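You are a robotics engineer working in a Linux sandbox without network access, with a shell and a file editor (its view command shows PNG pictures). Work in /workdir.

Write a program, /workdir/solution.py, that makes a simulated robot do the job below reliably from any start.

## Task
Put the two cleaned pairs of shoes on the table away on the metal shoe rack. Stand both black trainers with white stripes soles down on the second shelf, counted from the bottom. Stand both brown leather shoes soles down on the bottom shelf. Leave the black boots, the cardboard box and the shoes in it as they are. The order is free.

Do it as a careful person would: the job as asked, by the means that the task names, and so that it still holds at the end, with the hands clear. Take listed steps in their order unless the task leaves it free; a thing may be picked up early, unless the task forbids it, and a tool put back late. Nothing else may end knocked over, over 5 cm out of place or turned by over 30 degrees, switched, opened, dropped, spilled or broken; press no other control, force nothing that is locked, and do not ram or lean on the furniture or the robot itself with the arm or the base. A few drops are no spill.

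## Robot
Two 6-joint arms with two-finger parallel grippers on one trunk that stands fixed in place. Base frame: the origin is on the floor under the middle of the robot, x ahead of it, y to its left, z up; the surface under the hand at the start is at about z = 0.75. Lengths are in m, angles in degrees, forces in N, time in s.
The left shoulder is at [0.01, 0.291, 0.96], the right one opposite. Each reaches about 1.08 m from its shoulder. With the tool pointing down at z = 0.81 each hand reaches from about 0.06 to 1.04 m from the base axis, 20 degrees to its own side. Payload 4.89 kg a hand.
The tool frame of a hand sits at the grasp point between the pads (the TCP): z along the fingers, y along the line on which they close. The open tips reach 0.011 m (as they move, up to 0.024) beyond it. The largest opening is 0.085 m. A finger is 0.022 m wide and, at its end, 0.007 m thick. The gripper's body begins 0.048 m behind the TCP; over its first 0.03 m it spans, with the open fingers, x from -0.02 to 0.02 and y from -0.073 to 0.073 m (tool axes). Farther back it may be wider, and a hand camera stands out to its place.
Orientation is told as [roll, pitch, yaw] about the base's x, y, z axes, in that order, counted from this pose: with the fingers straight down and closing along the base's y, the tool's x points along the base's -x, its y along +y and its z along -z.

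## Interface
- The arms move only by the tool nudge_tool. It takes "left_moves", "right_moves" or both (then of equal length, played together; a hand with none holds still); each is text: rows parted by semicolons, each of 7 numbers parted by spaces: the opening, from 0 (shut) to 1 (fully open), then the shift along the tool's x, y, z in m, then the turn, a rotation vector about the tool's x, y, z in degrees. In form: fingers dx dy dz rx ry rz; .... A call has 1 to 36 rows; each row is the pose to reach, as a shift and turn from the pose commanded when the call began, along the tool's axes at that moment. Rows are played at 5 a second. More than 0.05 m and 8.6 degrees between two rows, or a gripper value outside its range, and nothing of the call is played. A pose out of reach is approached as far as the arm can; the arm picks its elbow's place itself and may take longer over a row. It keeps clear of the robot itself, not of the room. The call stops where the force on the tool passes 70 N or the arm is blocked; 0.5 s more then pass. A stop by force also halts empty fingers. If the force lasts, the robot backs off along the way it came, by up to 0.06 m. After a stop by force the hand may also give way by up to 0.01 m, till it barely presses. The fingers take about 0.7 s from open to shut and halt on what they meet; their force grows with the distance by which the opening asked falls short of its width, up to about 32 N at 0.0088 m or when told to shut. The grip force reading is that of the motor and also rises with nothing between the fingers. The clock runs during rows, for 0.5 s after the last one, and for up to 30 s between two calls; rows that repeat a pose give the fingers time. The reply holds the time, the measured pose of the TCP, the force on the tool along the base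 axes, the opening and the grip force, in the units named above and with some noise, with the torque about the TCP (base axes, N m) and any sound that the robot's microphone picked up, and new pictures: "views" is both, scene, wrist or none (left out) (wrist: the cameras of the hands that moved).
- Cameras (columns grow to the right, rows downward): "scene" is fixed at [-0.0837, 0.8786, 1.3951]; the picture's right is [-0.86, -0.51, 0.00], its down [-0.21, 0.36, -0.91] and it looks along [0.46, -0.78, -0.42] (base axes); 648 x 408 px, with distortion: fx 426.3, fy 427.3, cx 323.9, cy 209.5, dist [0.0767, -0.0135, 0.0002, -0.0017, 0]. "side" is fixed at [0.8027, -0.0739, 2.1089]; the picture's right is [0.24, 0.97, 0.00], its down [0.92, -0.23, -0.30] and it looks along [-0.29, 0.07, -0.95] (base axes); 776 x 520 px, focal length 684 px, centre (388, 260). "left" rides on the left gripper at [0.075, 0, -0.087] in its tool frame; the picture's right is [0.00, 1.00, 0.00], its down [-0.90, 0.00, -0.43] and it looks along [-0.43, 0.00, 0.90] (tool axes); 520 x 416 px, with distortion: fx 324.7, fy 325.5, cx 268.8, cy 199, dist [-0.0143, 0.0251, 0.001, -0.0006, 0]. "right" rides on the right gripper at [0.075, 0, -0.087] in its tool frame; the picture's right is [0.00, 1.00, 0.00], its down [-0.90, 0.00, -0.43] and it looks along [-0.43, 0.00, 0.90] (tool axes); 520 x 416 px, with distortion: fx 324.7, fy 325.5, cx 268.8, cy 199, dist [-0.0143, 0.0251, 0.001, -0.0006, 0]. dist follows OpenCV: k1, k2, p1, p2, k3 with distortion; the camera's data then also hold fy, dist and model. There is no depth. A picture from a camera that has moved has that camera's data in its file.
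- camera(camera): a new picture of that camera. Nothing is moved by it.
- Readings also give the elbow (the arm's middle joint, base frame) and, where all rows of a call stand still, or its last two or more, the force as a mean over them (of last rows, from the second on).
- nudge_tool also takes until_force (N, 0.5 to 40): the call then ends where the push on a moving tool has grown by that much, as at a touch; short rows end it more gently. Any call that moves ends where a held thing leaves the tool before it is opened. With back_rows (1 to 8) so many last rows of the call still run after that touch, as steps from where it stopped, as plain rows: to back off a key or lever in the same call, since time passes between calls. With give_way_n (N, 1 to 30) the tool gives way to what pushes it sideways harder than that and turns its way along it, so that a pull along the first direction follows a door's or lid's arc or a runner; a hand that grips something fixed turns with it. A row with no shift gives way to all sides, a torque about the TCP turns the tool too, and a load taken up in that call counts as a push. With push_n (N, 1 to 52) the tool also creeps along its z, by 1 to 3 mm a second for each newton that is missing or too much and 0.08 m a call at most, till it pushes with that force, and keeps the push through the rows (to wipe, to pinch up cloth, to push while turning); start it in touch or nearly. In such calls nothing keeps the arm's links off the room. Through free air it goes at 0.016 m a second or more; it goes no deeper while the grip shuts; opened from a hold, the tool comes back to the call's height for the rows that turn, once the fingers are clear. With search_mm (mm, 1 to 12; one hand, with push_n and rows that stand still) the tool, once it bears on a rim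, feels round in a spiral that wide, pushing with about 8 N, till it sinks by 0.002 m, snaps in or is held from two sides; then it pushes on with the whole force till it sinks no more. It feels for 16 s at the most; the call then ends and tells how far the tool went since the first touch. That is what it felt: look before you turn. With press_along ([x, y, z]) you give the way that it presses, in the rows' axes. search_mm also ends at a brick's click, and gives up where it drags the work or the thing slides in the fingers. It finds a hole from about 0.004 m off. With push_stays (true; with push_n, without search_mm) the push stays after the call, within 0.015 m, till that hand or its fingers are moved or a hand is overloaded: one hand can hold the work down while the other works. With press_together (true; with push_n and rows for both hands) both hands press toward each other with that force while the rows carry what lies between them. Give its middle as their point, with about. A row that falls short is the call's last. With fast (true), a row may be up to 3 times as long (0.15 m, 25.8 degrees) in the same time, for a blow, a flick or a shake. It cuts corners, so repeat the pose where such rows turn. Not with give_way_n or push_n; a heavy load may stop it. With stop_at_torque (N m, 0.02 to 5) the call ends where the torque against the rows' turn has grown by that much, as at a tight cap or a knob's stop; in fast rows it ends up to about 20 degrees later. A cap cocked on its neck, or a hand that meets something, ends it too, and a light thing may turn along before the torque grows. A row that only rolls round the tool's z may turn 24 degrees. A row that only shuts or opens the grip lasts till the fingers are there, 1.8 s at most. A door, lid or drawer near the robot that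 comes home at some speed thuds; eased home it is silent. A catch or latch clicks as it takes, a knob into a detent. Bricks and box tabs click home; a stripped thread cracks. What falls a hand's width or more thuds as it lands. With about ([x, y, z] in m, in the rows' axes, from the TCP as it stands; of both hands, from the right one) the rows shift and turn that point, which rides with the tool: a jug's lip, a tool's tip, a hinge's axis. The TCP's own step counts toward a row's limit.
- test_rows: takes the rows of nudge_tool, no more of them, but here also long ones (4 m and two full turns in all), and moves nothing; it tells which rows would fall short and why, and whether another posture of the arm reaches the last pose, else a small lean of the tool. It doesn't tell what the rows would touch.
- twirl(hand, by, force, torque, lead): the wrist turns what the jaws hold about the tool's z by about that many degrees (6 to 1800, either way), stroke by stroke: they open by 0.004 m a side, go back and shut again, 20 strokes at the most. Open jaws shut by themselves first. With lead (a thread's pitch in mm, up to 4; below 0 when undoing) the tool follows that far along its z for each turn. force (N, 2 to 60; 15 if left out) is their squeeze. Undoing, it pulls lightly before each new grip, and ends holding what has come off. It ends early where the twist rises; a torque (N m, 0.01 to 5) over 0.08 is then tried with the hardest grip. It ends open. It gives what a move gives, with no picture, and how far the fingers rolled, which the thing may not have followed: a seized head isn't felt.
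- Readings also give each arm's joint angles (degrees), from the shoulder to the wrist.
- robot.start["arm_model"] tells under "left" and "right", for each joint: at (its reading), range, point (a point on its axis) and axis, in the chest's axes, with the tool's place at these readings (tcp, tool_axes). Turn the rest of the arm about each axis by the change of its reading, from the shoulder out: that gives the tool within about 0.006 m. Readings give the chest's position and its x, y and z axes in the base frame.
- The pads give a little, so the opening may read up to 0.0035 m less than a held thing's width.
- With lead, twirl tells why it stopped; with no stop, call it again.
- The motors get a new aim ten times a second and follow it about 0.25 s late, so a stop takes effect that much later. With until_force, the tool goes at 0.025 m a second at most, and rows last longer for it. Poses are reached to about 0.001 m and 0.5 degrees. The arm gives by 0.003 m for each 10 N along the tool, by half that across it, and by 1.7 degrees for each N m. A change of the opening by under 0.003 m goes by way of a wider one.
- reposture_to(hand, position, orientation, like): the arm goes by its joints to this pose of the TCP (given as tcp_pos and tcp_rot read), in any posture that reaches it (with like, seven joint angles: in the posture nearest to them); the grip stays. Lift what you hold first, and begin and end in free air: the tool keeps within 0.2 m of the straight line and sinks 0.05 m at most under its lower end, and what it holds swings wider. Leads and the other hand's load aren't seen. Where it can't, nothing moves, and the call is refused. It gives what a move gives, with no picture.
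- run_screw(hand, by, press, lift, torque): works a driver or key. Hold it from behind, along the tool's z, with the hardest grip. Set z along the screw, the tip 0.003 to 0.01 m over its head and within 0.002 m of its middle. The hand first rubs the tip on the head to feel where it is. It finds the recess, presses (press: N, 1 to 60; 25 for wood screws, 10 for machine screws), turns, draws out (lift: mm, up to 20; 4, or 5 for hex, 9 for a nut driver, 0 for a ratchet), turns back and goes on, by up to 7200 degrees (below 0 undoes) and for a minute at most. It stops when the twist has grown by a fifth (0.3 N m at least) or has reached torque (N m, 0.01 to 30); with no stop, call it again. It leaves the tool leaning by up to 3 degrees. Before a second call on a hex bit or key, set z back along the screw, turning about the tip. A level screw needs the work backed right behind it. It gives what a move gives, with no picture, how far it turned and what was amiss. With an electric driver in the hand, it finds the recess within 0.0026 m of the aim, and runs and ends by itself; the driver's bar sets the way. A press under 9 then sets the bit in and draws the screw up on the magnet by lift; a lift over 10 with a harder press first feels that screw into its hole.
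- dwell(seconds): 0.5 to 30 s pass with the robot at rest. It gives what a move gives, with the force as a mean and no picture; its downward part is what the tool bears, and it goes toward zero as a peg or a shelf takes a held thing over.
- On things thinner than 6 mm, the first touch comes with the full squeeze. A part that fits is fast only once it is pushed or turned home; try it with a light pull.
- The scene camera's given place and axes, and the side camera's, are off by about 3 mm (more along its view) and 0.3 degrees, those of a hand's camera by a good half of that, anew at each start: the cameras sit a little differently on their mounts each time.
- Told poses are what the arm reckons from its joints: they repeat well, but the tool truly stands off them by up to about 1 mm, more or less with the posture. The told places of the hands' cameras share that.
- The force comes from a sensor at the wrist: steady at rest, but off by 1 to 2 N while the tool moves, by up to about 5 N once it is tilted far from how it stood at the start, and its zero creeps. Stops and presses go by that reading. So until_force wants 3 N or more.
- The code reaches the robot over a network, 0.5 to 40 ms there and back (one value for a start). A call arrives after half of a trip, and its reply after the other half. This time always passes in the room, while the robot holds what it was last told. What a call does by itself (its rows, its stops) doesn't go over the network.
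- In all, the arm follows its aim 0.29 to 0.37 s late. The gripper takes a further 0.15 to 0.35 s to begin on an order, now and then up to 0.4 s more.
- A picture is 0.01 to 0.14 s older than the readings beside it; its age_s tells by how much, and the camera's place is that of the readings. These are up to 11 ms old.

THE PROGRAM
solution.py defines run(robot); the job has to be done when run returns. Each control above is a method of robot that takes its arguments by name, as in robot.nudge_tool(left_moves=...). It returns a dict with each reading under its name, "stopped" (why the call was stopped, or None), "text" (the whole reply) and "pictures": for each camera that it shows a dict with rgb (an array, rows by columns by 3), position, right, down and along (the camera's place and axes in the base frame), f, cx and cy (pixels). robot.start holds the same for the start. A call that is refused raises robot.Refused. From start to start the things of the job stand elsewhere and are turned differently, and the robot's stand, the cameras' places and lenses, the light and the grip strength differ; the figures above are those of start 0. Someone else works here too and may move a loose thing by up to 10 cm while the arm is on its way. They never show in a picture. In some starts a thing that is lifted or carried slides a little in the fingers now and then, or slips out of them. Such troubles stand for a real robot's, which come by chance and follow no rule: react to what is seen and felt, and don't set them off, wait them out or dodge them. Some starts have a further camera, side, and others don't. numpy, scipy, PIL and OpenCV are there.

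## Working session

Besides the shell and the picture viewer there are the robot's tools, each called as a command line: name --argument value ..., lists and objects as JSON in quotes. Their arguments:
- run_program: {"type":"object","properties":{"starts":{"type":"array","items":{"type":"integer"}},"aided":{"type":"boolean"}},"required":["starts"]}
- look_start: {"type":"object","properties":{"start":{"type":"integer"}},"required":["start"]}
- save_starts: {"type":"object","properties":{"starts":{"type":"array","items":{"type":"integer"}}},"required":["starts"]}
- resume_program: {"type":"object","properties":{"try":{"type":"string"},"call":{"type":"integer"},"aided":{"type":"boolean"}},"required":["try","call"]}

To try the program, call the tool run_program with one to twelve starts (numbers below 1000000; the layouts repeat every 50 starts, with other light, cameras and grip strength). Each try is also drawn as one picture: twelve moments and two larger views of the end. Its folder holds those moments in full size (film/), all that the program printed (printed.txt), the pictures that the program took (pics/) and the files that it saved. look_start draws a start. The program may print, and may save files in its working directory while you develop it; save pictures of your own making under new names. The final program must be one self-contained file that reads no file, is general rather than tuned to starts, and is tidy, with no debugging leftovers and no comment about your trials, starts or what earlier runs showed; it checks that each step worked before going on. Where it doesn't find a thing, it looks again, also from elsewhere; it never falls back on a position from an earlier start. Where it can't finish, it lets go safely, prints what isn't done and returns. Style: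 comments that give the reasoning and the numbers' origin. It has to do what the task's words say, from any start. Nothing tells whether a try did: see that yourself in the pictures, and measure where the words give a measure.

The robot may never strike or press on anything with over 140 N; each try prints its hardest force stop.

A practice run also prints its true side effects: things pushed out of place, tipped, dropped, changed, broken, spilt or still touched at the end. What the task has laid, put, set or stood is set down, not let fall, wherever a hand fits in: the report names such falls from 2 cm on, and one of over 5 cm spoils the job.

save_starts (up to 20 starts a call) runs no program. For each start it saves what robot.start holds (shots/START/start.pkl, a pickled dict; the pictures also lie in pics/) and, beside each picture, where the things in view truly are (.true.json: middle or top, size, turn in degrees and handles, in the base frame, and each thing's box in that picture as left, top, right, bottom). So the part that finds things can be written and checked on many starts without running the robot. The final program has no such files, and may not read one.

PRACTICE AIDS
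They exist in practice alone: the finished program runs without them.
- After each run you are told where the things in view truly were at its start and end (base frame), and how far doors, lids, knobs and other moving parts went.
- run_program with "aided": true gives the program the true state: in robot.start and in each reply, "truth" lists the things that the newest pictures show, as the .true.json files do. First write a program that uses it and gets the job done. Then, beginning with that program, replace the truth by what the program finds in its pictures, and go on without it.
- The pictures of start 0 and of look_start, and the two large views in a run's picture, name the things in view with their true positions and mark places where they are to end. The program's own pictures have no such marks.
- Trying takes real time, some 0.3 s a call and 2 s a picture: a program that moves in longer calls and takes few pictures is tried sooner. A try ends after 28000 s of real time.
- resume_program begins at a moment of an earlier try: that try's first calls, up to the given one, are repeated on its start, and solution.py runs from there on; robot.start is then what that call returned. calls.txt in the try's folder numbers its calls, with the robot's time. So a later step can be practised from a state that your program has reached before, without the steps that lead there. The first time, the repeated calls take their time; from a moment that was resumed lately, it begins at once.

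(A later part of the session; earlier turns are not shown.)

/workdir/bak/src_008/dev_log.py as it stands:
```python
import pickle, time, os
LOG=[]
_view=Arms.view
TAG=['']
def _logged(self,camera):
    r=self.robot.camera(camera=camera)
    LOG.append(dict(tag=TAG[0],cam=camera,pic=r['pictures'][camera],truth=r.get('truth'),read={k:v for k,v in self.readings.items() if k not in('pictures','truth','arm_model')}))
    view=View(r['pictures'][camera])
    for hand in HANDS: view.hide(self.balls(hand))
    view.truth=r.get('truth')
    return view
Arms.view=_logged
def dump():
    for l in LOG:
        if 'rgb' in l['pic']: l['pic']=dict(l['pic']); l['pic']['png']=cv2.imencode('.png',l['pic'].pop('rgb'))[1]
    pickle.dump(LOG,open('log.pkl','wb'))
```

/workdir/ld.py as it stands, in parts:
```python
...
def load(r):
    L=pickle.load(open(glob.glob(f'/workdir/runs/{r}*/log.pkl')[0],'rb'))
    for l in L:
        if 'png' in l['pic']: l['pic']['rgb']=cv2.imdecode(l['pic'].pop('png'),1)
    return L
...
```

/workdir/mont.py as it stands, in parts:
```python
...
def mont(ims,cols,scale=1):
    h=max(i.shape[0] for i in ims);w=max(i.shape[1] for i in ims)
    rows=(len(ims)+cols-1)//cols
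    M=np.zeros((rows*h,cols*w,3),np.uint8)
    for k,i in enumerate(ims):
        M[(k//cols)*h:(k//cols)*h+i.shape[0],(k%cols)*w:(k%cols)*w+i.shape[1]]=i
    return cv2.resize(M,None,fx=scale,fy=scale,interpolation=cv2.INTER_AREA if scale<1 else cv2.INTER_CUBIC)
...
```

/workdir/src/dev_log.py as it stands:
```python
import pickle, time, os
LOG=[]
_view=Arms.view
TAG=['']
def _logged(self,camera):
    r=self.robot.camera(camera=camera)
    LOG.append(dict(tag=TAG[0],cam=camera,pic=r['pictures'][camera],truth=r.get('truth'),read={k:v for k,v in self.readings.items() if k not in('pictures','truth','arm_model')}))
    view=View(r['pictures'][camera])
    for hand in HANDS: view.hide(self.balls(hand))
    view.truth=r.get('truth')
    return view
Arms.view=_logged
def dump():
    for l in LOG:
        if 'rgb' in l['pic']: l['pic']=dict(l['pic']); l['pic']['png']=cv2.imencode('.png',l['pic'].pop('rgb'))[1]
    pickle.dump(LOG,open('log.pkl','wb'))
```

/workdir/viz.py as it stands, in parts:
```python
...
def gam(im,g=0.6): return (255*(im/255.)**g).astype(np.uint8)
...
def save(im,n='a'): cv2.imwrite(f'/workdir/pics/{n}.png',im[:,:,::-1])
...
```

View /workdir/pics/a.png

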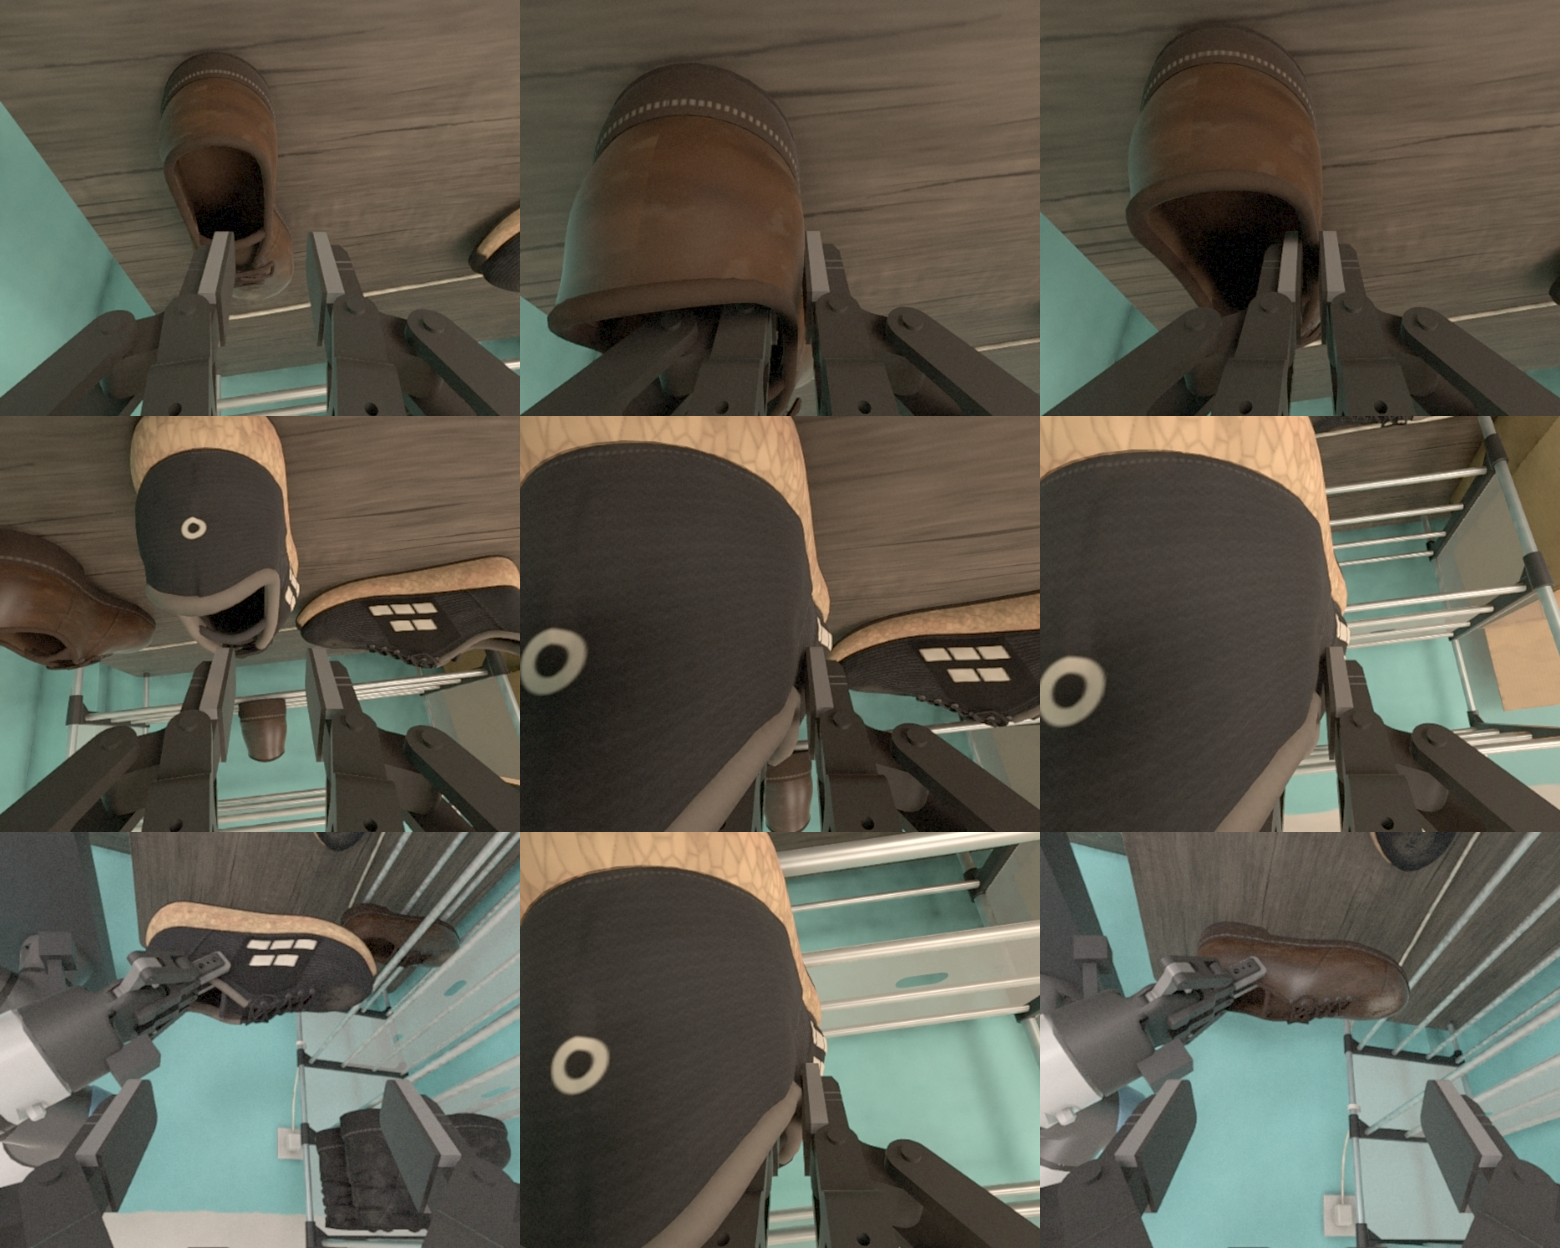

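run_program --starts '[2,3,4,5,6,7]' --aided true

```text
start 2: the program ran to its end; ended at 310 s after 157 calls; force stops 0; side effects: none; picture: runs/009_start2/film.png
truly, at the start (base frame, m): black trainer middle [0.773, 0.135, 0.811], turned -76.0 degrees; second rack shelf top [0.998, -0.027, 1.046], turned -90.0 degrees; black trainer middle [0.512, 0.324, 0.811], turned 112.0 degrees; leather shoe middle [0.54, -0.151, 0.792], turned 0.0 degrees; bottom rack shelf top [0.998, -0.027, 0.871], turned -90.0 degrees; leather shoe middle [0.695, -0.252, 0.792], turned 0.0 degrees
truly, at the end (base frame, m): black trainer middle [0.991, 0.004, 1.107], turned 3.0 degrees; second rack shelf top [0.998, -0.027, 1.046], turned -90.0 degrees; black trainer middle [0.992, 0.163, 1.107], turned 2.0 degrees; leather shoe middle [0.981, -0.077, 0.913], turned -3.0 degrees; bottom rack shelf top [0.998, -0.027, 0.871], turned -90.0 degrees; leather shoe middle [0.98, -0.233, 0.913], turned 2.0 degrees
truly, parts that move: right box flap turns from -255 (shut) to 0 (open) degrees: 0.1 at the start, 0.1 to 0.1 on the way, 0.1 at the end; front box flap turns from -245 (shut) to 0 (open) degrees: 0.1 at the start, 0.1 to 0.1 on the way, 0.1 at the end; scrubber handle turns from 0 (shut) to 80 (open) degrees: 14.9 at the start, 14.9 to 14.9 on the way, 14.9 at the end; back box flap turns from -95 (shut) to 0 (open) degrees: 0 at the start, 0 to 0 on the way, 0 at the end
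0.1 -2.2] M[ 0.1  -0.22  0.02] d[ 1. -1. -3.] yaw2 p0 r0
push 0.0007
plan right leather [ 0.54  -0.151] 0 [-0.068  0.026] True [-0.05  -0.042] 0 75.8
short 0.0095 True
width 0.0093
  closed   w0.0093 g25.6 F[-1.5  2.3  4.4] M[0.3  0.13 0.04] d[-0. -3.  2.] yaw2 p0 r4
  lifted   w0.0093 g25.9 F[ 0.   0.  -2.5] M[ 0.11  0.36 -0.  ] d[ 0. -2.  2.] yaw1 p0 r5
  entry    w0.0093 g25.4 F[-0.4 -0.2 -3. ] M[0.14 0.24 0.  ] d[ 0. -2.  2.] yaw1 p2 r6
in 0.0004
in 0.001
down at 0.0009 [-0.2, 1.9, -0.7]
  down     w0.0093 g25.9 F[ 0.6 -0.3  1.5] M[ 0.15 -0.02 -0.  ] d[ 0. -3.  2.] yaw2 p0 r5
  released w0.0288 g0.1 F[0.3 0.4 1.1] M[-0.02  0.17 -0.04] d[-1. -4.  0.] yaw-1 p0 r0
push 0.0005
plan right leather [ 0.695 -0.252] 0 [-0.068  0.026] True [-0.05  -0.211] 0 140.9
short 0.0062 True
width 0.009
  closed   w0.0090 g25.5 F[1.7 1.5 2.6] M[ 0.09  0.21 -0.11] d[1. 3. 2.] yaw3 p0 r4
  lifted   w0.0083 g26.0 F[-0.6 -0.3 -4.1] M[0.09 0.12 0.03] d[2. 3. 3.] yaw3 p1 r4
  entry    w0.0083 g25.8 F[ 0.  -0.2 -3.9] M[0.11 0.2  0.03] d[1. 3. 3.] yaw3 p4 r5
in 0.0015
in 0.0009
down at 0.001 [-0.8, 1.2, -1.0]
  down     w0.0083 g25.6 F[-0.5 -0.6 -2.8] M[0.14 0.22 0.08] d[2. 3. 2.] yaw3 p0 r5
  released w0.0291 g0.1 F[-0.4  0.5  0.2] M[-0.09 -0.01 -0.05] d[0. 2. 0.] yaw0 p0 r0
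push 0.0004
plan left trainer [0.773 0.135] -76 [-0.105 -0.028] False [-0.305  0.16 ] 0 203.9
short 0.0011 False
width 0.0109
  closed   w0.0109 g26.0 F[-1.4 -0.1 -0.5] M[-0.1  -0.   -0.17] d[-2.  9. -2.] yaw4 p0 r0
  lifted   w0.0109 g25.5 F[ 0.5  0.2 -3.8] M[-0.2   0.32 -0.  ] d[-3.  9. -8.] yaw4 p3 r2
  above    w0.0109 g26.1 F[ 0.6  0.2 -3.7] M[-0.13  0.41 -0.02] d[-4.  9. -8.] yaw3 p3 r1
down at 0.0 [-0.1, -0.6, -1.4]
  down     w0.0102 g26.2 F[ 0.5 -0.3 -2.4] M[0.06 0.05 0.01] d[-3.  8. -4.] yaw4 p0 r0
  released w0.0291 g0.1 F[-0.6 -1.  -0.7] M[ 0.16 -0.09  0.  ] d[-3.  9. -3.] yaw4 p0 r0
plan left trainer [0.69  0.142] 4 [-0.072  0.028] True [-0.04   0.027] 0 243.9
short 0.0008 False
width 0.0099
  closed   w0.0099 g26.0 F[ 1.4 -0.9  2.6] M[ 0.14 -0.02 -0.18] d[ 1.  3. -1.] yaw3 p0 r2
  lifted   w0.0099 g25.8 F[ 0.4 -0.2 -3.4] M[ 0.09  0.26 -0.01] d[ 1.  4. -3.] yaw4 p2 r1
  entry    w0.0099 g26.0 F[ 0.1 -0.2 -3. ] M[ 0.1   0.27 -0.03] d[ 1.  3. -3.] yaw4 p1 r3
in 0.0005
in 0.0003
down at 0.0004 [0.0, -1.5, -2.4]
  down     w0.0099 g26.1 F[ 0.2 -0.8 -1. ] M[ 0.05  0.06 -0.12] d[ 2.  4. -3.] yaw4 p0 r1
  released w0.0291 g0.1 F[ 0.   0.8 -0.2] M[-0.08 -0.02 -0.1 ] d[ 1.  4. -3.] yaw3 p0 r0
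push 0.0009

start 3: the program ran to its end; ended at 338 s after 163 calls; force stops 0; side effects: none; picture: runs/009_start3/film.png
truly, at the start (base frame, m): black trainer middle [0.723, 0.085, 0.811], turned -76.0 degrees; second rack shelf top [0.948, -0.077, 1.046], turned -90.0 degrees; black trainer middle [0.475, 0.208, 0.811], turned 50.0 degrees; leather shoe middle [0.475, -0.088, 0.792], turned 121.0 degrees; bottom rack shelf top [0.948, -0.077, 0.871], turned -90.0 degrees; leather shoe middle [0.645, -0.302, 0.792], turned 0.0 degrees
truly, at the end (base frame, m): black trainer middle [0.942, -0.044, 1.107], turned 3.0 degrees; black trainer middle [0.942, 0.115, 1.107], turned 1.0 degrees; leather shoe middle [0.931, -0.288, 0.913], turned -4.0 degrees; bottom rack shelf top [0.948, -0.077, 0.871], turned -90.0 degrees; leather shoe middle [0.931, -0.118, 0.913], turned 1.0 degrees
truly, parts that move: right box flap turns from -255 (shut) to 0 (open) degrees: 0.1 at the start, 0.1 to 0.1 on the way, 0.1 at the end; front box flap turns from -245 (shut) to 0 (open) degrees: 0.1 at the start, 0.1 to 0.1 on the way, 0.1 at the end; scrubber handle turns from 0 (shut) to 80 (open) degrees: 14.9 at the start, 14.9 to 14.9 on the way, 14.9 at the end; back box flap turns from -95 (shut) to 0 (open) degrees: 0 at the start, 0 to 0 on the way, 0 at the end
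.  2. -3.] yaw2 p0 r0
push 0.0011
plan right leather [ 0.645 -0.302] 0 [-0.068 -0.026] True [-0.05  -0.042] 0 72.6
short 0.01 True
width 0.0091
  closed   w0.0088 g35.0 F[-1.8 -2.2  4.2] M[-0.28  0.15 -0.1 ] d[0. 3. 3.] yaw-1 p0 r5
  lifted   w0.0088 g34.5 F[-0.2  0.4 -3. ] M[-0.1   0.28 -0.04] d[1. 3. 3.] yaw-1 p0 r6
  entry    w0.0088 g35.1 F[-0.8  0.  -3.1] M[-0.08  0.22  0.01] d[0. 3. 3.] yaw-1 p3 r5
in 0.0004
in 0.0013
down at 0.0011 [0.3, 1.6, -0.7]
  down     w0.0088 g35.1 F[ 0.3  0.8 -0.5] M[-0.13  0.1   0.  ] d[-0.  2.  2.] yaw-1 p0 r6
  released w0.0291 g0.0 F[-0.7  0.1 -0.6] M[-0.02 -0.09 -0.01] d[-2.  3.  0.] yaw2 p0 r0
push 0.0002
plan right leather [ 0.475 -0.088] 121 [-0.068  0.026] True [-0.05  -0.204] 0 139.1
short 0.0085 True
width 0.0096
  closed   w0.0096 g34.9 F[-2.3 -1.1  3.6] M[ 0.16 -0.1  -0.08] d[ 1. -2.  3.] yaw2 p0 r4
  lifted   w0.0096 g35.0 F[-1.  -0.4 -2.9] M[-0.02  0.31 -0.12] d[ 1. -2.  3.] yaw2 p0 r5
  entry    w0.0083 g35.0 F[-1.3  0.7 -2.8] M[-0.05  0.28 -0.27] d[ 2. -2. -3.] yaw1 p2 r6
in 0.0013
in 0.0014
down at 0.0063 [-0.5, 1.9, -0.6]
  down     w0.0083 g34.4 F[-0.3  1.3  0.5] M[-0.1  -0.22 -0.36] d[ 1. -3. -2.] yaw1 p1 r6
  released w0.0289 g0.0 F[-0.7  0.5  0. ] M[-0.1   0.01 -0.23] d[-1. -3.  0.] yaw-2 p0 r0
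push 0.0006
plan right trainer [0.723 0.085] -76 [-0.105  0.028] False [-0.305  0.16 ] 0 210.2
short 0.0005 False
width 0.0104
  closed   w0.0104 g34.5 F[ 1.5 -0.8 -0.2] M[-0.05 -0.01  0.06] d[-2. -4. -3.] yaw-2 p0 r0
  lifted   w0.0104 g35.0 F[ 0.   0.9 -3.7] M[ 0.07  0.22 -0.04] d[-2. -4. -6.] yaw-2 p1 r2
  above    w0.0104 g34.1 F[ 0.5  0.5 -3.4] M[ 0.06  0.43 -0.01] d[-2. -5. -7.] yaw-2 p2 r3
down at -0.0001 [0.9, 0.6, -1.6]
  down     w0.0104 g34.6 F[-0.2  0.5  0.5] M[-0.02 -0.17 -0.03] d[-2. -5. -5.] yaw-2 p0 r0
  released w0.0289 g0.0 F[0.1 0.2 0.1] M[-0.02  0.03 -0.01] d[-2. -6. -3.] yaw-2 p0 r0
plan left trainer [0.641 0.077] -2 [-0.072  0.028] True [-0.04   0.029] 0 254.7
short 0.0006 False
width 0.0099
  closed   w0.0099 g34.8 F[0.9 0.6 2.9] M[ 0.12  0.01 -0.2 ] d[ 2.  4. -1.] yaw3 p0 r3
  lifted   w0.0099 g34.3 F[-0.3  0.2 -3.3] M[ 0.07  0.18 -0.02] d[ 2.  4. -2.] yaw3 p0 r3
  entry    w0.0099 g34.7 F[-0.1  0.  -3.6] M[ 0.08  0.18 -0.  ] d[ 1.  5. -2.] yaw3 p2 r4
in 0.0019
in 0.0011
down at 0.0017 [-2.1, -0.1, 0.6]
  down     w0.0096 g35.3 F[-0.6 -0.1  0.1] M[ 0.14 -0.15 -0.04] d[ 4.  7. -3.] yaw4 p0 r2
  released w0.0289 g0.0 F[0.1 0.3 0. ] M[-0.02  0.02 -0.03] d[ 3.  5. -3.] yaw3 p0 r0
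push 0.001

start 4: the program ran to its end; ended at 372 s after 186 calls; force stops 0; side effects: none; picture: runs/009_start4/film.png
truly, at the start (base frame, m): black trainer middle [0.728, 0.127, 0.811], turned -90.0 degrees; second rack shelf top [0.998, 0.023, 1.046], turned -90.0 degrees; black trainer middle [0.536, 0.252, 0.811], turned -158.0 degrees; leather shoe middle [0.54, -0.101, 0.792], turned 0.0 degrees; bottom rack shelf top [0.998, 0.023, 0.871], turned -90.0 degrees; leather shoe middle [0.695, -0.202, 0.792], turned 0.0 degrees
truly, at the end (base frame, m): black trainer middle [0.992, 0.219, 1.107], turned 4.0 degrees; second rack shelf top [0.998, 0.023, 1.046], turned -90.0 degrees; black trainer middle [0.992, 0.048, 1.107], turned 2.0 degrees; leather shoe middle [0.981, -0.023, 0.913], turned -1.0 degrees; bottom rack shelf top [0.998, 0.023, 0.871], turned -90.0 degrees; leather shoe middle [0.98, 0.146, 0.913], turned 0.0 degrees
truly, parts that move: right box flap turns from -255 (shut) to 0 (open) degrees: 0.1 at the start, 0.1 to 0.1 on the way, 0.1 at the end; front box flap turns from -245 (shut) to 0 (open) degrees: 0.1 at the start, 0.1 to 0.1 on the way, 0.1 at the end; back box flap turns from -95 (shut) to 0 (open) degrees: 0 at the start, 0 to 0 on the way, 0 at the end
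0 F[0.  0.5 0.8] M[-0.06  0.08 -0.05] d[0. 2. 0.] yaw1 p0 r0
push 0.001
plan left trainer [0.536 0.252] -158 [-0.1   -0.028] False [-0.385 -0.12 ] 0 138.0
short 0.0007 False
width 0.0092
  closed   w0.0092 g26.5 F[0.7 0.3 0.2] M[ 0.03 -0.05  0.12] d[ 1. -1. -3.] yaw-1 p0 r0
  lifted   w0.0092 g26.6 F[-0.6  0.6 -3.5] M[-0.01  0.37  0.  ] d[ 1. -1. -2.] yaw-2 p0 r0
  above    w0.0092 g27.0 F[-0.9  0.4 -5.6] M[-0.13  0.27  0.01] d[ 1. -1. -6.] yaw-1 p2 r1
down at 0.0005 [0.2, 0.9, -1.8]
  down     w0.0092 g27.1 F[-1.3  1.2 -3.5] M[-0.22  0.16 -0.01] d[ 1. -2. -4.] yaw-2 p0 r0
  released w0.0288 g0.0 F[-1.   0.9 -2.6] M[-0.09 -0.07 -0.02] d[ 1. -2. -3.] yaw-2 p0 r0
plan right trainer [ 0.614 -0.099] -2 [-0.072  0.028] True [-0.04   0.027] 0 191.0
short 0.0005 False
width 0.0124
  closed   w0.0124 g26.5 F[0.7 0.1 1.6] M[ 0.08 -0.01 -0.05] d[ 1. -2. -3.] yaw2 p0 r0
  lifted   w0.0124 g27.0 F[ 0.3  0.6 -3.4] M[ 0.04  0.24 -0.05] d[-0. -2. -5.] yaw2 p3 r2
  entry    w0.0120 g27.4 F[-0.1  0.8 -2.7] M[ 0.04  0.28 -0.08] d[ 0. -2. -5.] yaw2 p0 r1
in 0.0009
in 0.0006
down at 0.0006 [-1.6, 0.6, -0.7]
  down     w0.0120 g26.6 F[0.2 1.1 0.2] M[ 0.09 -0.12 -0.08] d[ 2. -1. -4.] yaw3 p0 r1
  released w0.0288 g0.1 F[0.1 1.  0.6] M[-0.1   0.08 -0.11] d[ 1. -1. -3.] yaw2 p0 r0
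push 0.0008
plan left trainer [0.728 0.127] -90 [-0.1    0.028] False [-0.305  0.12 ] 0 261.1
short 0.0006 False
width 0.0092
  closed   w0.0092 g26.7 F[-1.6 -1.1  0.4] M[ 0.06  0.2  -0.11] d[ 1.  2. -3.] yaw1 p0 r0
  lifted   w0.0092 g27.2 F[-0.2 -0.7 -3.5] M[0.12 0.43 0.  ] d[ 1.  2. -6.] yaw2 p1 r0
  above    w0.0092 g27.3 F[-0.8 -1.5 -4.1] M[ 0.29  0.2  -0.  ] d[ 0.  2. -8.] yaw2 p3 r1
down at 0.0005 [-0.6, -1.5, -1.0]
  down     w0.0092 g26.9 F[-0.9 -2.5 -3.1] M[ 0.33 -0.11  0.02] d[ 2.  2. -5.] yaw2 p0 r0
  released w0.0288 g0.0 F[-1.4 -1.4 -1.8] M[ 0.18 -0.25 -0.02] d[ 2.  2. -3.] yaw2 p0 r0
plan left trainer [0.695 0.145] 2 [-0.072  0.028] True [-0.04   0.191] 0 300.9
short 0.0003 False
width 0.01
  closed   w0.0100 g27.2 F[-0.7 -0.7  2.3] M[ 0.09  0.02 -0.17] d[ 1.  4. -1.] yaw3 p0 r2
  lifted   w0.0100 g26.4 F[ 0.7 -0.1 -3.2] M[0.1  0.29 0.02] d[ 1.  4. -3.] yaw4 p1 r3
  entry    w0.0100 g26.8 F[ 0.5 -0.3 -3. ] M[0.06 0.31 0.04] d[ 2.  5. -3.] yaw4 p1 r3
in 0.0014
in 0.0008
down at -0.0001 [-4.3, -2.0, -2.4]
  down     w0.0100 g26.6 F[-0.3  0.4 -0.7] M[ 0.07  0.01 -0.03] d[ 2.  6. -2.] yaw5 p0 r2
  released w0.0292 g0.1 F[ 0.3 -0.2 -0.1] M[0.   0.02 0.02] d[ 1.  5. -3.] yaw4 p0 r0
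push 0.0003

start 5: the program ran to its end; ended at 341 s after 167 calls; force stops 0; side effects: none; picture: runs/009_start5/film.png
truly, at the start (base frame, m): black trainer middle [0.823, 0.085, 0.811], turned -76.0 degrees; second rack shelf top [1.048, -0.077, 1.046], turned -90.0 degrees; black trainer middle [0.539, 0.241, 0.811], turned -97.0 degrees; leather shoe middle [0.59, -0.201, 0.792], turned 0.0 degrees; bottom rack shelf top [1.048, -0.077, 0.871], turned -90.0 degrees; leather shoe middle [0.745, -0.302, 0.792], turned 0.0 degrees
truly, at the end (base frame, m): black trainer middle [1.042, -0.048, 1.107], turned 3.0 degrees; second rack shelf top [1.048, -0.077, 1.046], turned -90.0 degrees; black trainer middle [1.042, 0.113, 1.107], turned -3.0 degrees; leather shoe middle [1.031, -0.118, 0.913], turned 0.0 degrees; bottom rack shelf top [1.048, -0.077, 0.871], turned -90.0 degrees; leather shoe middle [1.032, -0.283, 0.913], turned 1.0 degrees
truly, parts that move: right box flap turns from -255 (shut) to 0 (open) degrees: 0.1 at the start, 0.1 to 0.1 on the way, 0.1 at the end; front box flap turns from -245 (shut) to 0 (open) degrees: 0.1 at the start, 0.1 to 0.1 on the way, 0.1 at the end; scrubber handle turns from 0 (shut) to 80 (open) degrees: 14.9 at the start, 14.9 to 14.9 on the way, 14.9 at the end
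] True [-0.05  -0.042] 0 75.2
short 0.009 True
width 0.0092
  closed   w0.0092 g22.9 F[-0.8  0.9  2.7] M[0.25 0.18 0.11] d[ 1. -0.  2.] yaw2 p0 r4
  lifted   w0.0092 g22.4 F[-0.4 -0.6 -2.7] M[0.15 0.27 0.04] d[ 0. -1.  1.] yaw2 p0 r5
  entry    w0.0092 g23.1 F[-0.6 -0.7 -1.7] M[0.11 0.35 0.09] d[-0. -0.  1.] yaw2 p2 r4
in 0.0004
in 0.0006
down at 0.001 [-1.0, -2.7, -0.5]
  down     w0.0092 g23.0 F[-0.3  0.2  0.3] M[ 0.09  0.11 -0.01] d[ 0. -1.  2.] yaw2 p0 r5
  released w0.0288 g0.0 F[0.  0.1 1. ] M[-0.02  0.09  0.01] d[-1. -1.  0.] yaw-1 p0 r0
push 0.0005
plan right leather [ 0.745 -0.302] 0 [-0.068  0.026] True [-0.05  -0.208] 0 142.5
setback: moved 0.090 14
plan right leather [ 0.728 -0.214] 14 [-0.068  0.026] True [-0.05  -0.206] 0 170.5
short 0.0039 True
width 0.0092
  closed   w0.0092 g22.5 F[1.3 1.  2.9] M[ 0.01  0.2  -0.16] d[1. 3. 2.] yaw4 p0 r3
  lifted   w0.0092 g22.7 F[-0.9  0.9 -3. ] M[-0.07  0.24 -0.13] d[1. 4. 3.] yaw3 p0 r3
  entry    w0.0092 g22.1 F[-1.2  0.3 -2.7] M[-0.01  0.21 -0.02] d[1. 3. 2.] yaw4 p4 r3
in 0.0011
in 0.0009
down at 0.0002 [-0.9, -2.9, -0.8]
  down     w0.0092 g22.7 F[-1.2  0.8 -1.8] M[-0.03  0.2  -0.08] d[1. 3. 2.] yaw4 p0 r3
  released w0.0288 g0.2 F[-1.3  0.7  0.2] M[-0.1  -0.08 -0.07] d[0. 2. 0.] yaw2 p0 r0
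push 0.0002
plan left trainer [0.823 0.085] -76 [-0.105 -0.028] False [-0.305  0.16 ] 0 235.1
short 0.0012 False
width 0.0104
  closed   w0.0104 g22.5 F[-0.5 -0.6  0.3] M[-0.04 -0.09 -0.11] d[-2.  9. -3.] yaw3 p0 r0
  lifted   w0.0104 g22.9 F[-0.1 -0.4 -3.7] M[-0.08  0.37 -0.03] d[-3. 10. -8.] yaw3 p2 r2
  above    w0.0104 g22.6 F[ 0.2 -0.3 -3.4] M[-0.08  0.34 -0.03] d[ -3.  11. -10.] yaw3 p3 r3
down at 0.0008 [0.4, -0.1, -1.3]
  down     w0.0104 g22.4 F[ 0.2 -1.2 -1.3] M[-0.14 -0.08 -0.1 ] d[-2. 11. -6.] yaw3 p0 r0
  released w0.0292 g0.0 F[ 0.   0.  -0.9] M[-0.02 -0.03 -0.03] d[-2. 11. -3.] yaw3 p0 r0
plan left trainer [0.741 0.094] 3 [-0.072  0.028] True [-0.04   0.025] 0 274.0
short 0.0008 False
width 0.0096
  closed   w0.0096 g22.8 F[ 1.2 -1.   3.2] M[ 0.13  0.04 -0.07] d[ 1.  4. -2.] yaw3 p0 r2
  lifted   w0.0096 g22.9 F[ 0.  -0.3 -3.4] M[ 0.12  0.19 -0.  ] d[ 1.  4. -3.] yaw3 p1 r3
  entry    w0.0096 g22.4 F[ 0.1 -0.4 -3. ] M[0.11 0.24 0.01] d[ 1.  4. -3.] yaw3 p2 r2
in 0.001
in 0.0008
down at 0.0007 [1.8, -2.0, -1.5]
  down     w0.0096 g22.7 F[ 0.3 -1.4 -0.1] M[ 0.1   0.07 -0.08] d[ 2.  5. -3.] yaw4 p0 r2
  released w0.0292 g0.1 F[ 0.3 -0.2  0.4] M[ 0.01  0.06 -0.01] d[ 2.  5. -3.] yaw3 p0 r0
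push 0.0007

start 6: the program ran to its end; ended at 336 s after 161 calls; force stops 0; side effects: none; picture: runs/009_start6/film.png
truly, at the start (base frame, m): black trainer middle [0.723, 0.085, 0.811], turned -76.0 degrees; second rack shelf top [0.948, -0.077, 1.046], turned -90.0 degrees; black trainer middle [0.517, 0.183, 0.811], turned -100.0 degrees; leather shoe middle [0.49, -0.201, 0.792], turned 0.0 degrees; bottom rack shelf top [0.948, -0.077, 0.871], turned -90.0 degrees; leather shoe middle [0.645, -0.302, 0.792], turned 0.0 degrees
truly, at the end (base frame, m): black trainer middle [0.942, -0.052, 1.107], turned 2.0 degrees; second rack shelf top [0.948, -0.077, 1.046], turned -90.0 degrees; black trainer middle [0.943, 0.111, 1.107], turned -4.0 degrees; leather shoe middle [0.93, -0.125, 0.913], turned -2.0 degrees; bottom rack shelf top [0.948, -0.077, 0.871], turned -90.0 degrees; leather shoe middle [0.93, -0.281, 0.913], turned 1.0 degrees
truly, parts that move: right box flap turns from -255 (shut) to 0 (open) degrees: 0.1 at the start, 0.1 to 0.1 on the way, 0.1 at the end; front box flap turns from -245 (shut) to 0 (open) degrees: 0.1 at the start, 0.1 to 0.1 on the way, 0.1 at the end; scrubber handle turns from 0 (shut) to 80 (open) degrees: 14.9 at the start, 14.9 to 14.9 on the way, 14.9 at the end
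-0.01  0.    0.01] d[-1. -3.  0.] yaw0 p0 r0
push 0.0011
plan left trainer [0.517 0.183] -100 [-0.072 -0.028] True [-0.04   0.192] 0 76.0
short 0.0008 False
width 0.01
  closed   w0.0100 g29.7 F[ 0.4 -1.1  1.5] M[-0.16 -0.16  0.13] d[ 2. -3. -1.] yaw-4 p0 r2
  lifted   w0.0100 g29.4 F[ 0.1  0.  -3.5] M[-0.07  0.17 -0.03] d[ 1. -4. -4.] yaw-4 p1 r3
  entry    w0.0100 g29.8 F[ 1.   0.6 -4.4] M[-0.48  0.38  0.01] d[ 2. -4. -3.] yaw-4 p2 r3
in 0.0008
in 0.0008
down at 0.0008 [0.1, -0.4, -2.1]
  down     w0.0100 g29.8 F[ 0.8  0.9 -3.3] M[-0.47  0.22  0.03] d[ 2. -4. -3.] yaw-5 p0 r2
  released w0.0293 g0.1 F[ 1.   0.9 -1.4] M[-0.44  0.11 -0.05] d[ 1. -5. -3.] yaw-4 p0 r0
push 0.0009
plan right leather [ 0.645 -0.302] 0 [-0.068  0.026] True [-0.05 -0.21] 0 140.3
short 0.003 True
width 0.0095
  closed   w0.0095 g30.0 F[0.7 1.5 1.5] M[ 0.27  0.3  -0.02] d[2. 5. 2.] yaw3 p1 r2
  lifted   w0.0095 g29.7 F[-0.1 -0.3 -3.9] M[0.12 0.21 0.03] d[2. 4. 2.] yaw4 p1 r3
  entry    w0.0092 g29.6 F[ 0.1 -0.1 -4.1] M[0.1 0.2 0. ] d[1. 5. 2.] yaw4 p5 r2
in 0.0005
in 0.002
down at 0.0069 [3.4, 0.7, 1.9]
  down     w0.0080 g29.7 F[1.6 0.1 1.6] M[ 0.26 -0.29  0.08] d[ 4.  4. -5.] yaw4 p1 r5
  released w0.0288 g0.2 F[ 0.  -0.1 -0.4] M[0.02 0.01 0.01] d[2. 4. 0.] yaw0 p0 r0
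push 0.0009
plan right trainer [0.723 0.085] -76 [-0.105  0.028] False [-0.305  0.16 ] 0 207.2
short 0.0014 False
width 0.0107
  closed   w0.0105 g30.3 F[ 0.8 -0.1  1.8] M[ 0.07 -0.1   0.16] d[ -2. -10.  -5.] yaw-4 p0 r0
  lifted   w0.0105 g30.0 F[ 0.1  0.  -3.5] M[ 0.1   0.33 -0.01] d[ -3. -10.  -9.] yaw-4 p2 r1
  above    w0.0105 g29.6 F[ 0.3  0.1 -3. ] M[0.08 0.37 0.  ] d[ -4.  -6. -13.] yaw-2 p4 r4
down at 0.0018 [0.4, -0.1, -1.2]
  down     w0.0100 g29.9 F[ 0.5 -0.2 -1.7] M[-0.02  0.07 -0.01] d[-2. -6. -6.] yaw-2 p0 r0
  released w0.0288 g0.1 F[-0.3 -0.2 -1. ] M[ 0.06 -0.04 -0.02] d[-2. -6. -3.] yaw-2 p0 r0
plan left trainer [0.641 0.077] -2 [-0.072  0.028] True [-0.04   0.023] 0 251.4
short 0.0006 False
width 0.01
  closed   w0.0100 g29.1 F[ 0.2 -0.3  2.4] M[ 0.12 -0.06 -0.16] d[ 2.  4. -1.] yaw3 p0 r2
  lifted   w0.0100 g29.7 F[ 0.2 -0.1 -3.1] M[0.1  0.25 0.01] d[ 2.  5. -2.] yaw4 p1 r1
  entry    w0.0100 g29.2 F[ 0.  -0.4 -3.8] M[0.14 0.17 0.02] d[ 2.  4. -2.] yaw4 p3 r1
in 0.0009
in 0.0006
down at 0.0004 [0.7, -1.4, -1.0]
  down     w0.0100 g30.1 F[-0.1 -0.4 -0.2] M[ 0.16 -0.12  0.01] d[ 2.  4. -2.] yaw4 p0 r2
  released w0.0293 g0.1 F[ 0.5 -0.1 -0.4] M[0.   0.01 0.  ] d[ 1.  4. -3.] yaw3 p0 r0
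push 0.001

start 7: the program ran to its end; ended at 327 s after 158 calls; force stops 0; side effects: none; picture: runs/009_start7/film.png
truly, at the start (base frame, m): black trainer middle [0.773, 0.135, 0.811], turned -76.0 degrees; second rack shelf top [0.998, -0.027, 1.046], turned -90.0 degrees; black trainer middle [0.526, 0.084, 0.811], turned 127.0 degrees; leather shoe middle [0.54, -0.151, 0.792], turned 0.0 degrees; bottom rack shelf top [0.998, -0.027, 0.871], turned -90.0 degrees; leather shoe middle [0.695, -0.252, 0.792], turned 0.0 degrees
truly, at the end (base frame, m): black trainer middle [0.992, 0.189, 1.107], turned 3.0 degrees; second rack shelf top [0.998, -0.026, 1.046], turned -90.0 degrees; black trainer middle [0.991, 0.018, 1.107], turned -2.0 degrees; leather shoe middle [0.98, -0.074, 0.913], turned -2.0 degrees; bottom rack shelf top [0.998, -0.026, 0.871], turned -90.0 degrees; leather shoe middle [0.98, 0.098, 0.913], turned 1.0 degrees
truly, parts that move: right box flap turns from -255 (shut) to 0 (open) degrees: 0.1 at the start, 0.1 to 0.1 on the way, 0.1 at the end; front box flap turns from -245 (shut) to 0 (open) degrees: 0.1 at the start, 0.1 to 0.1 on the way, 0.1 at the end; back box flap turns from -95 (shut) to 0 (open) degrees: 0 at the start, 0 to 0 on the way, 0 at the end
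[ 3.1 -3.4  3.3] M[ 0.29  0.5  -0.06] d[ 1. -5. -3.] yaw-3 p0 r0
push 0.001
plan right leather [ 0.54  -0.151] 0 [-0.068  0.026] True [-0.05  -0.042] 0 83.5
short 0.0072 True
width 0.01
  closed   w0.0100 g41.4 F[-1.2  1.1  1.7] M[0.22 0.16 0.13] d[-0. -1.  2.] yaw2 p0 r5
  lifted   w0.0100 g41.7 F[ 0.  -0.4 -3.5] M[0.12 0.23 0.04] d[ 0. -1.  3.] yaw2 p0 r5
  entry    w0.0100 g41.9 F[-0.3 -0.4 -3.8] M[0.09 0.15 0.03] d[ 0. -1.  3.] yaw2 p3 r5
in 0.0005
in 0.0007
down at 0.0007 [2.9, -0.4, 2.3]
  down     w0.0100 g42.0 F[-0.3  0.  -1.9] M[0.12 0.12 0.04] d[-0. -1.  3.] yaw2 p0 r5
  released w0.0293 g0.1 F[-0.2 -0.6 -0.4] M[ 0.08 -0.04  0.04] d[-1. -2.  0.] yaw0 p0 r0
push 0.0009
plan right leather [ 0.695 -0.252] 0 [-0.068  0.026] True [-0.05   0.121] 0 148.1
short 0.0043 True
width 0.0092
  closed   w0.0092 g41.8 F[1.  1.3 2.8] M[ 0.18  0.29 -0.04] d[1. 5. 2.] yaw3 p0 r3
  lifted   w0.0092 g41.8 F[-0.7  0.3 -2.8] M[ 0.02  0.23 -0.03] d[1. 4. 2.] yaw3 p1 r4
  entry    w0.0089 g42.1 F[-0.2  0.1 -3.3] M[ 0.06  0.24 -0.02] d[1. 5. 3.] yaw4 p4 r5
in 0.0014
in 0.0005
down at 0.0006 [3.7, 0.0, 2.3]
  down     w0.0089 g41.9 F[-0.5  0.7 -2.5] M[ 0.02  0.25 -0.02] d[1. 4. 3.] yaw3 p1 r4
  released w0.0293 g0.1 F[-0.3  0.1  0. ] M[-0.04  0.02 -0.02] d[-1.  3.  0.] yaw1 p0 r0
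push 0.0006
plan left trainer [0.773 0.135] -76 [-0.105 -0.028] False [-0.305  0.16 ] 0 216.1
short 0.0005 False
width 0.0108
  closed   w0.0108 g41.9 F[-1.6 -1.4  2.6] M[-0.02  0.1  -0.18] d[-4. 12. -3.] yaw5 p0 r0
  lifted   w0.0108 g41.5 F[ 0.  -0.2 -2.9] M[-0.1   0.37 -0.02] d[-4. 12. -4.] yaw5 p0 r0
  above    w0.0108 g42.3 F[ 0.6  0.6 -3.3] M[-0.21  0.4  -0.02] d[-3. 12. -6.] yaw5 p1 r0
down at 0.0008 [0.7, 0.5, -0.9]
  down     w0.0108 g42.0 F[ 0.5  0.9 -1.4] M[-0.1   0.18  0.09] d[-3. 13. -6.] yaw5 p0 r0
  released w0.0293 g0.1 F[ 0.5  0.2 -0.2] M[-0.05  0.07 -0.02] d[-3. 13. -3.] yaw5 p0 r0
plan left trainer [0.69  0.146] 5 [-0.072  0.028] True [-0.045  0.208] 0 256.4
short 0.0001 False
width 0.01
  closed   w0.0100 g41.6 F[0.6 0.2 1.3] M[ 0.23  0.17 -0.02] d[ 2.  4. -1.] yaw3 p0 r2
  lifted   w0.0100 g41.8 F[ 0.5 -0.2 -3.2] M[0.12 0.27 0.02] d[ 2.  5. -1.] yaw3 p0 r3
  entry    w0.0100 g42.3 F[ 0.4 -0.3 -3.3] M[0.16 0.26 0.04] d[ 2.  5. -2.] yaw4 p2 r3
in 0.0008
in 0.0012
down at 0.0001 [0.5, 1.4, 1.3]
  down     w0.0100 g42.2 F[-0.5 -1.7  0.1] M[ 0.13 -0.15 -0.1 ] d[ 2.  6. -2.] yaw4 p0 r2
  released w0.0293 g0.1 F[ 0.8 -0.4 -0.4] M[0.08 0.04 0.05] d[ 1.  5. -3.] yaw2 p0 r0
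push 0.001
```

```bash
cd /workdir
cat >> src/dev_log.py <<'E'
import builtins
def print(*a): builtins.print(*a,file=open('dbg.txt','a'))
E
cat > t.py <<'E'
from ld import *
ims=[]
for r in ('008_start0','008_start1','009_start2','009_start3','009_start4','009_start5'):
    L=load(r); ims+=[gam(l['pic']['rgb'],0.7) for l in L if l['tag']=='table'][:2][::-1]
save(mont(ims,4,0.9))
ims=[]
for r in ('008_start0','009_start3','009_start5'):
    L=load(r); ims+=[l['pic']['rgb'] for l in L if l['tag']=='rack'][:2][::-1]
save(mont(ims,4,0.8),'b')
E
python3 t.py
```

```text
(no output)
```

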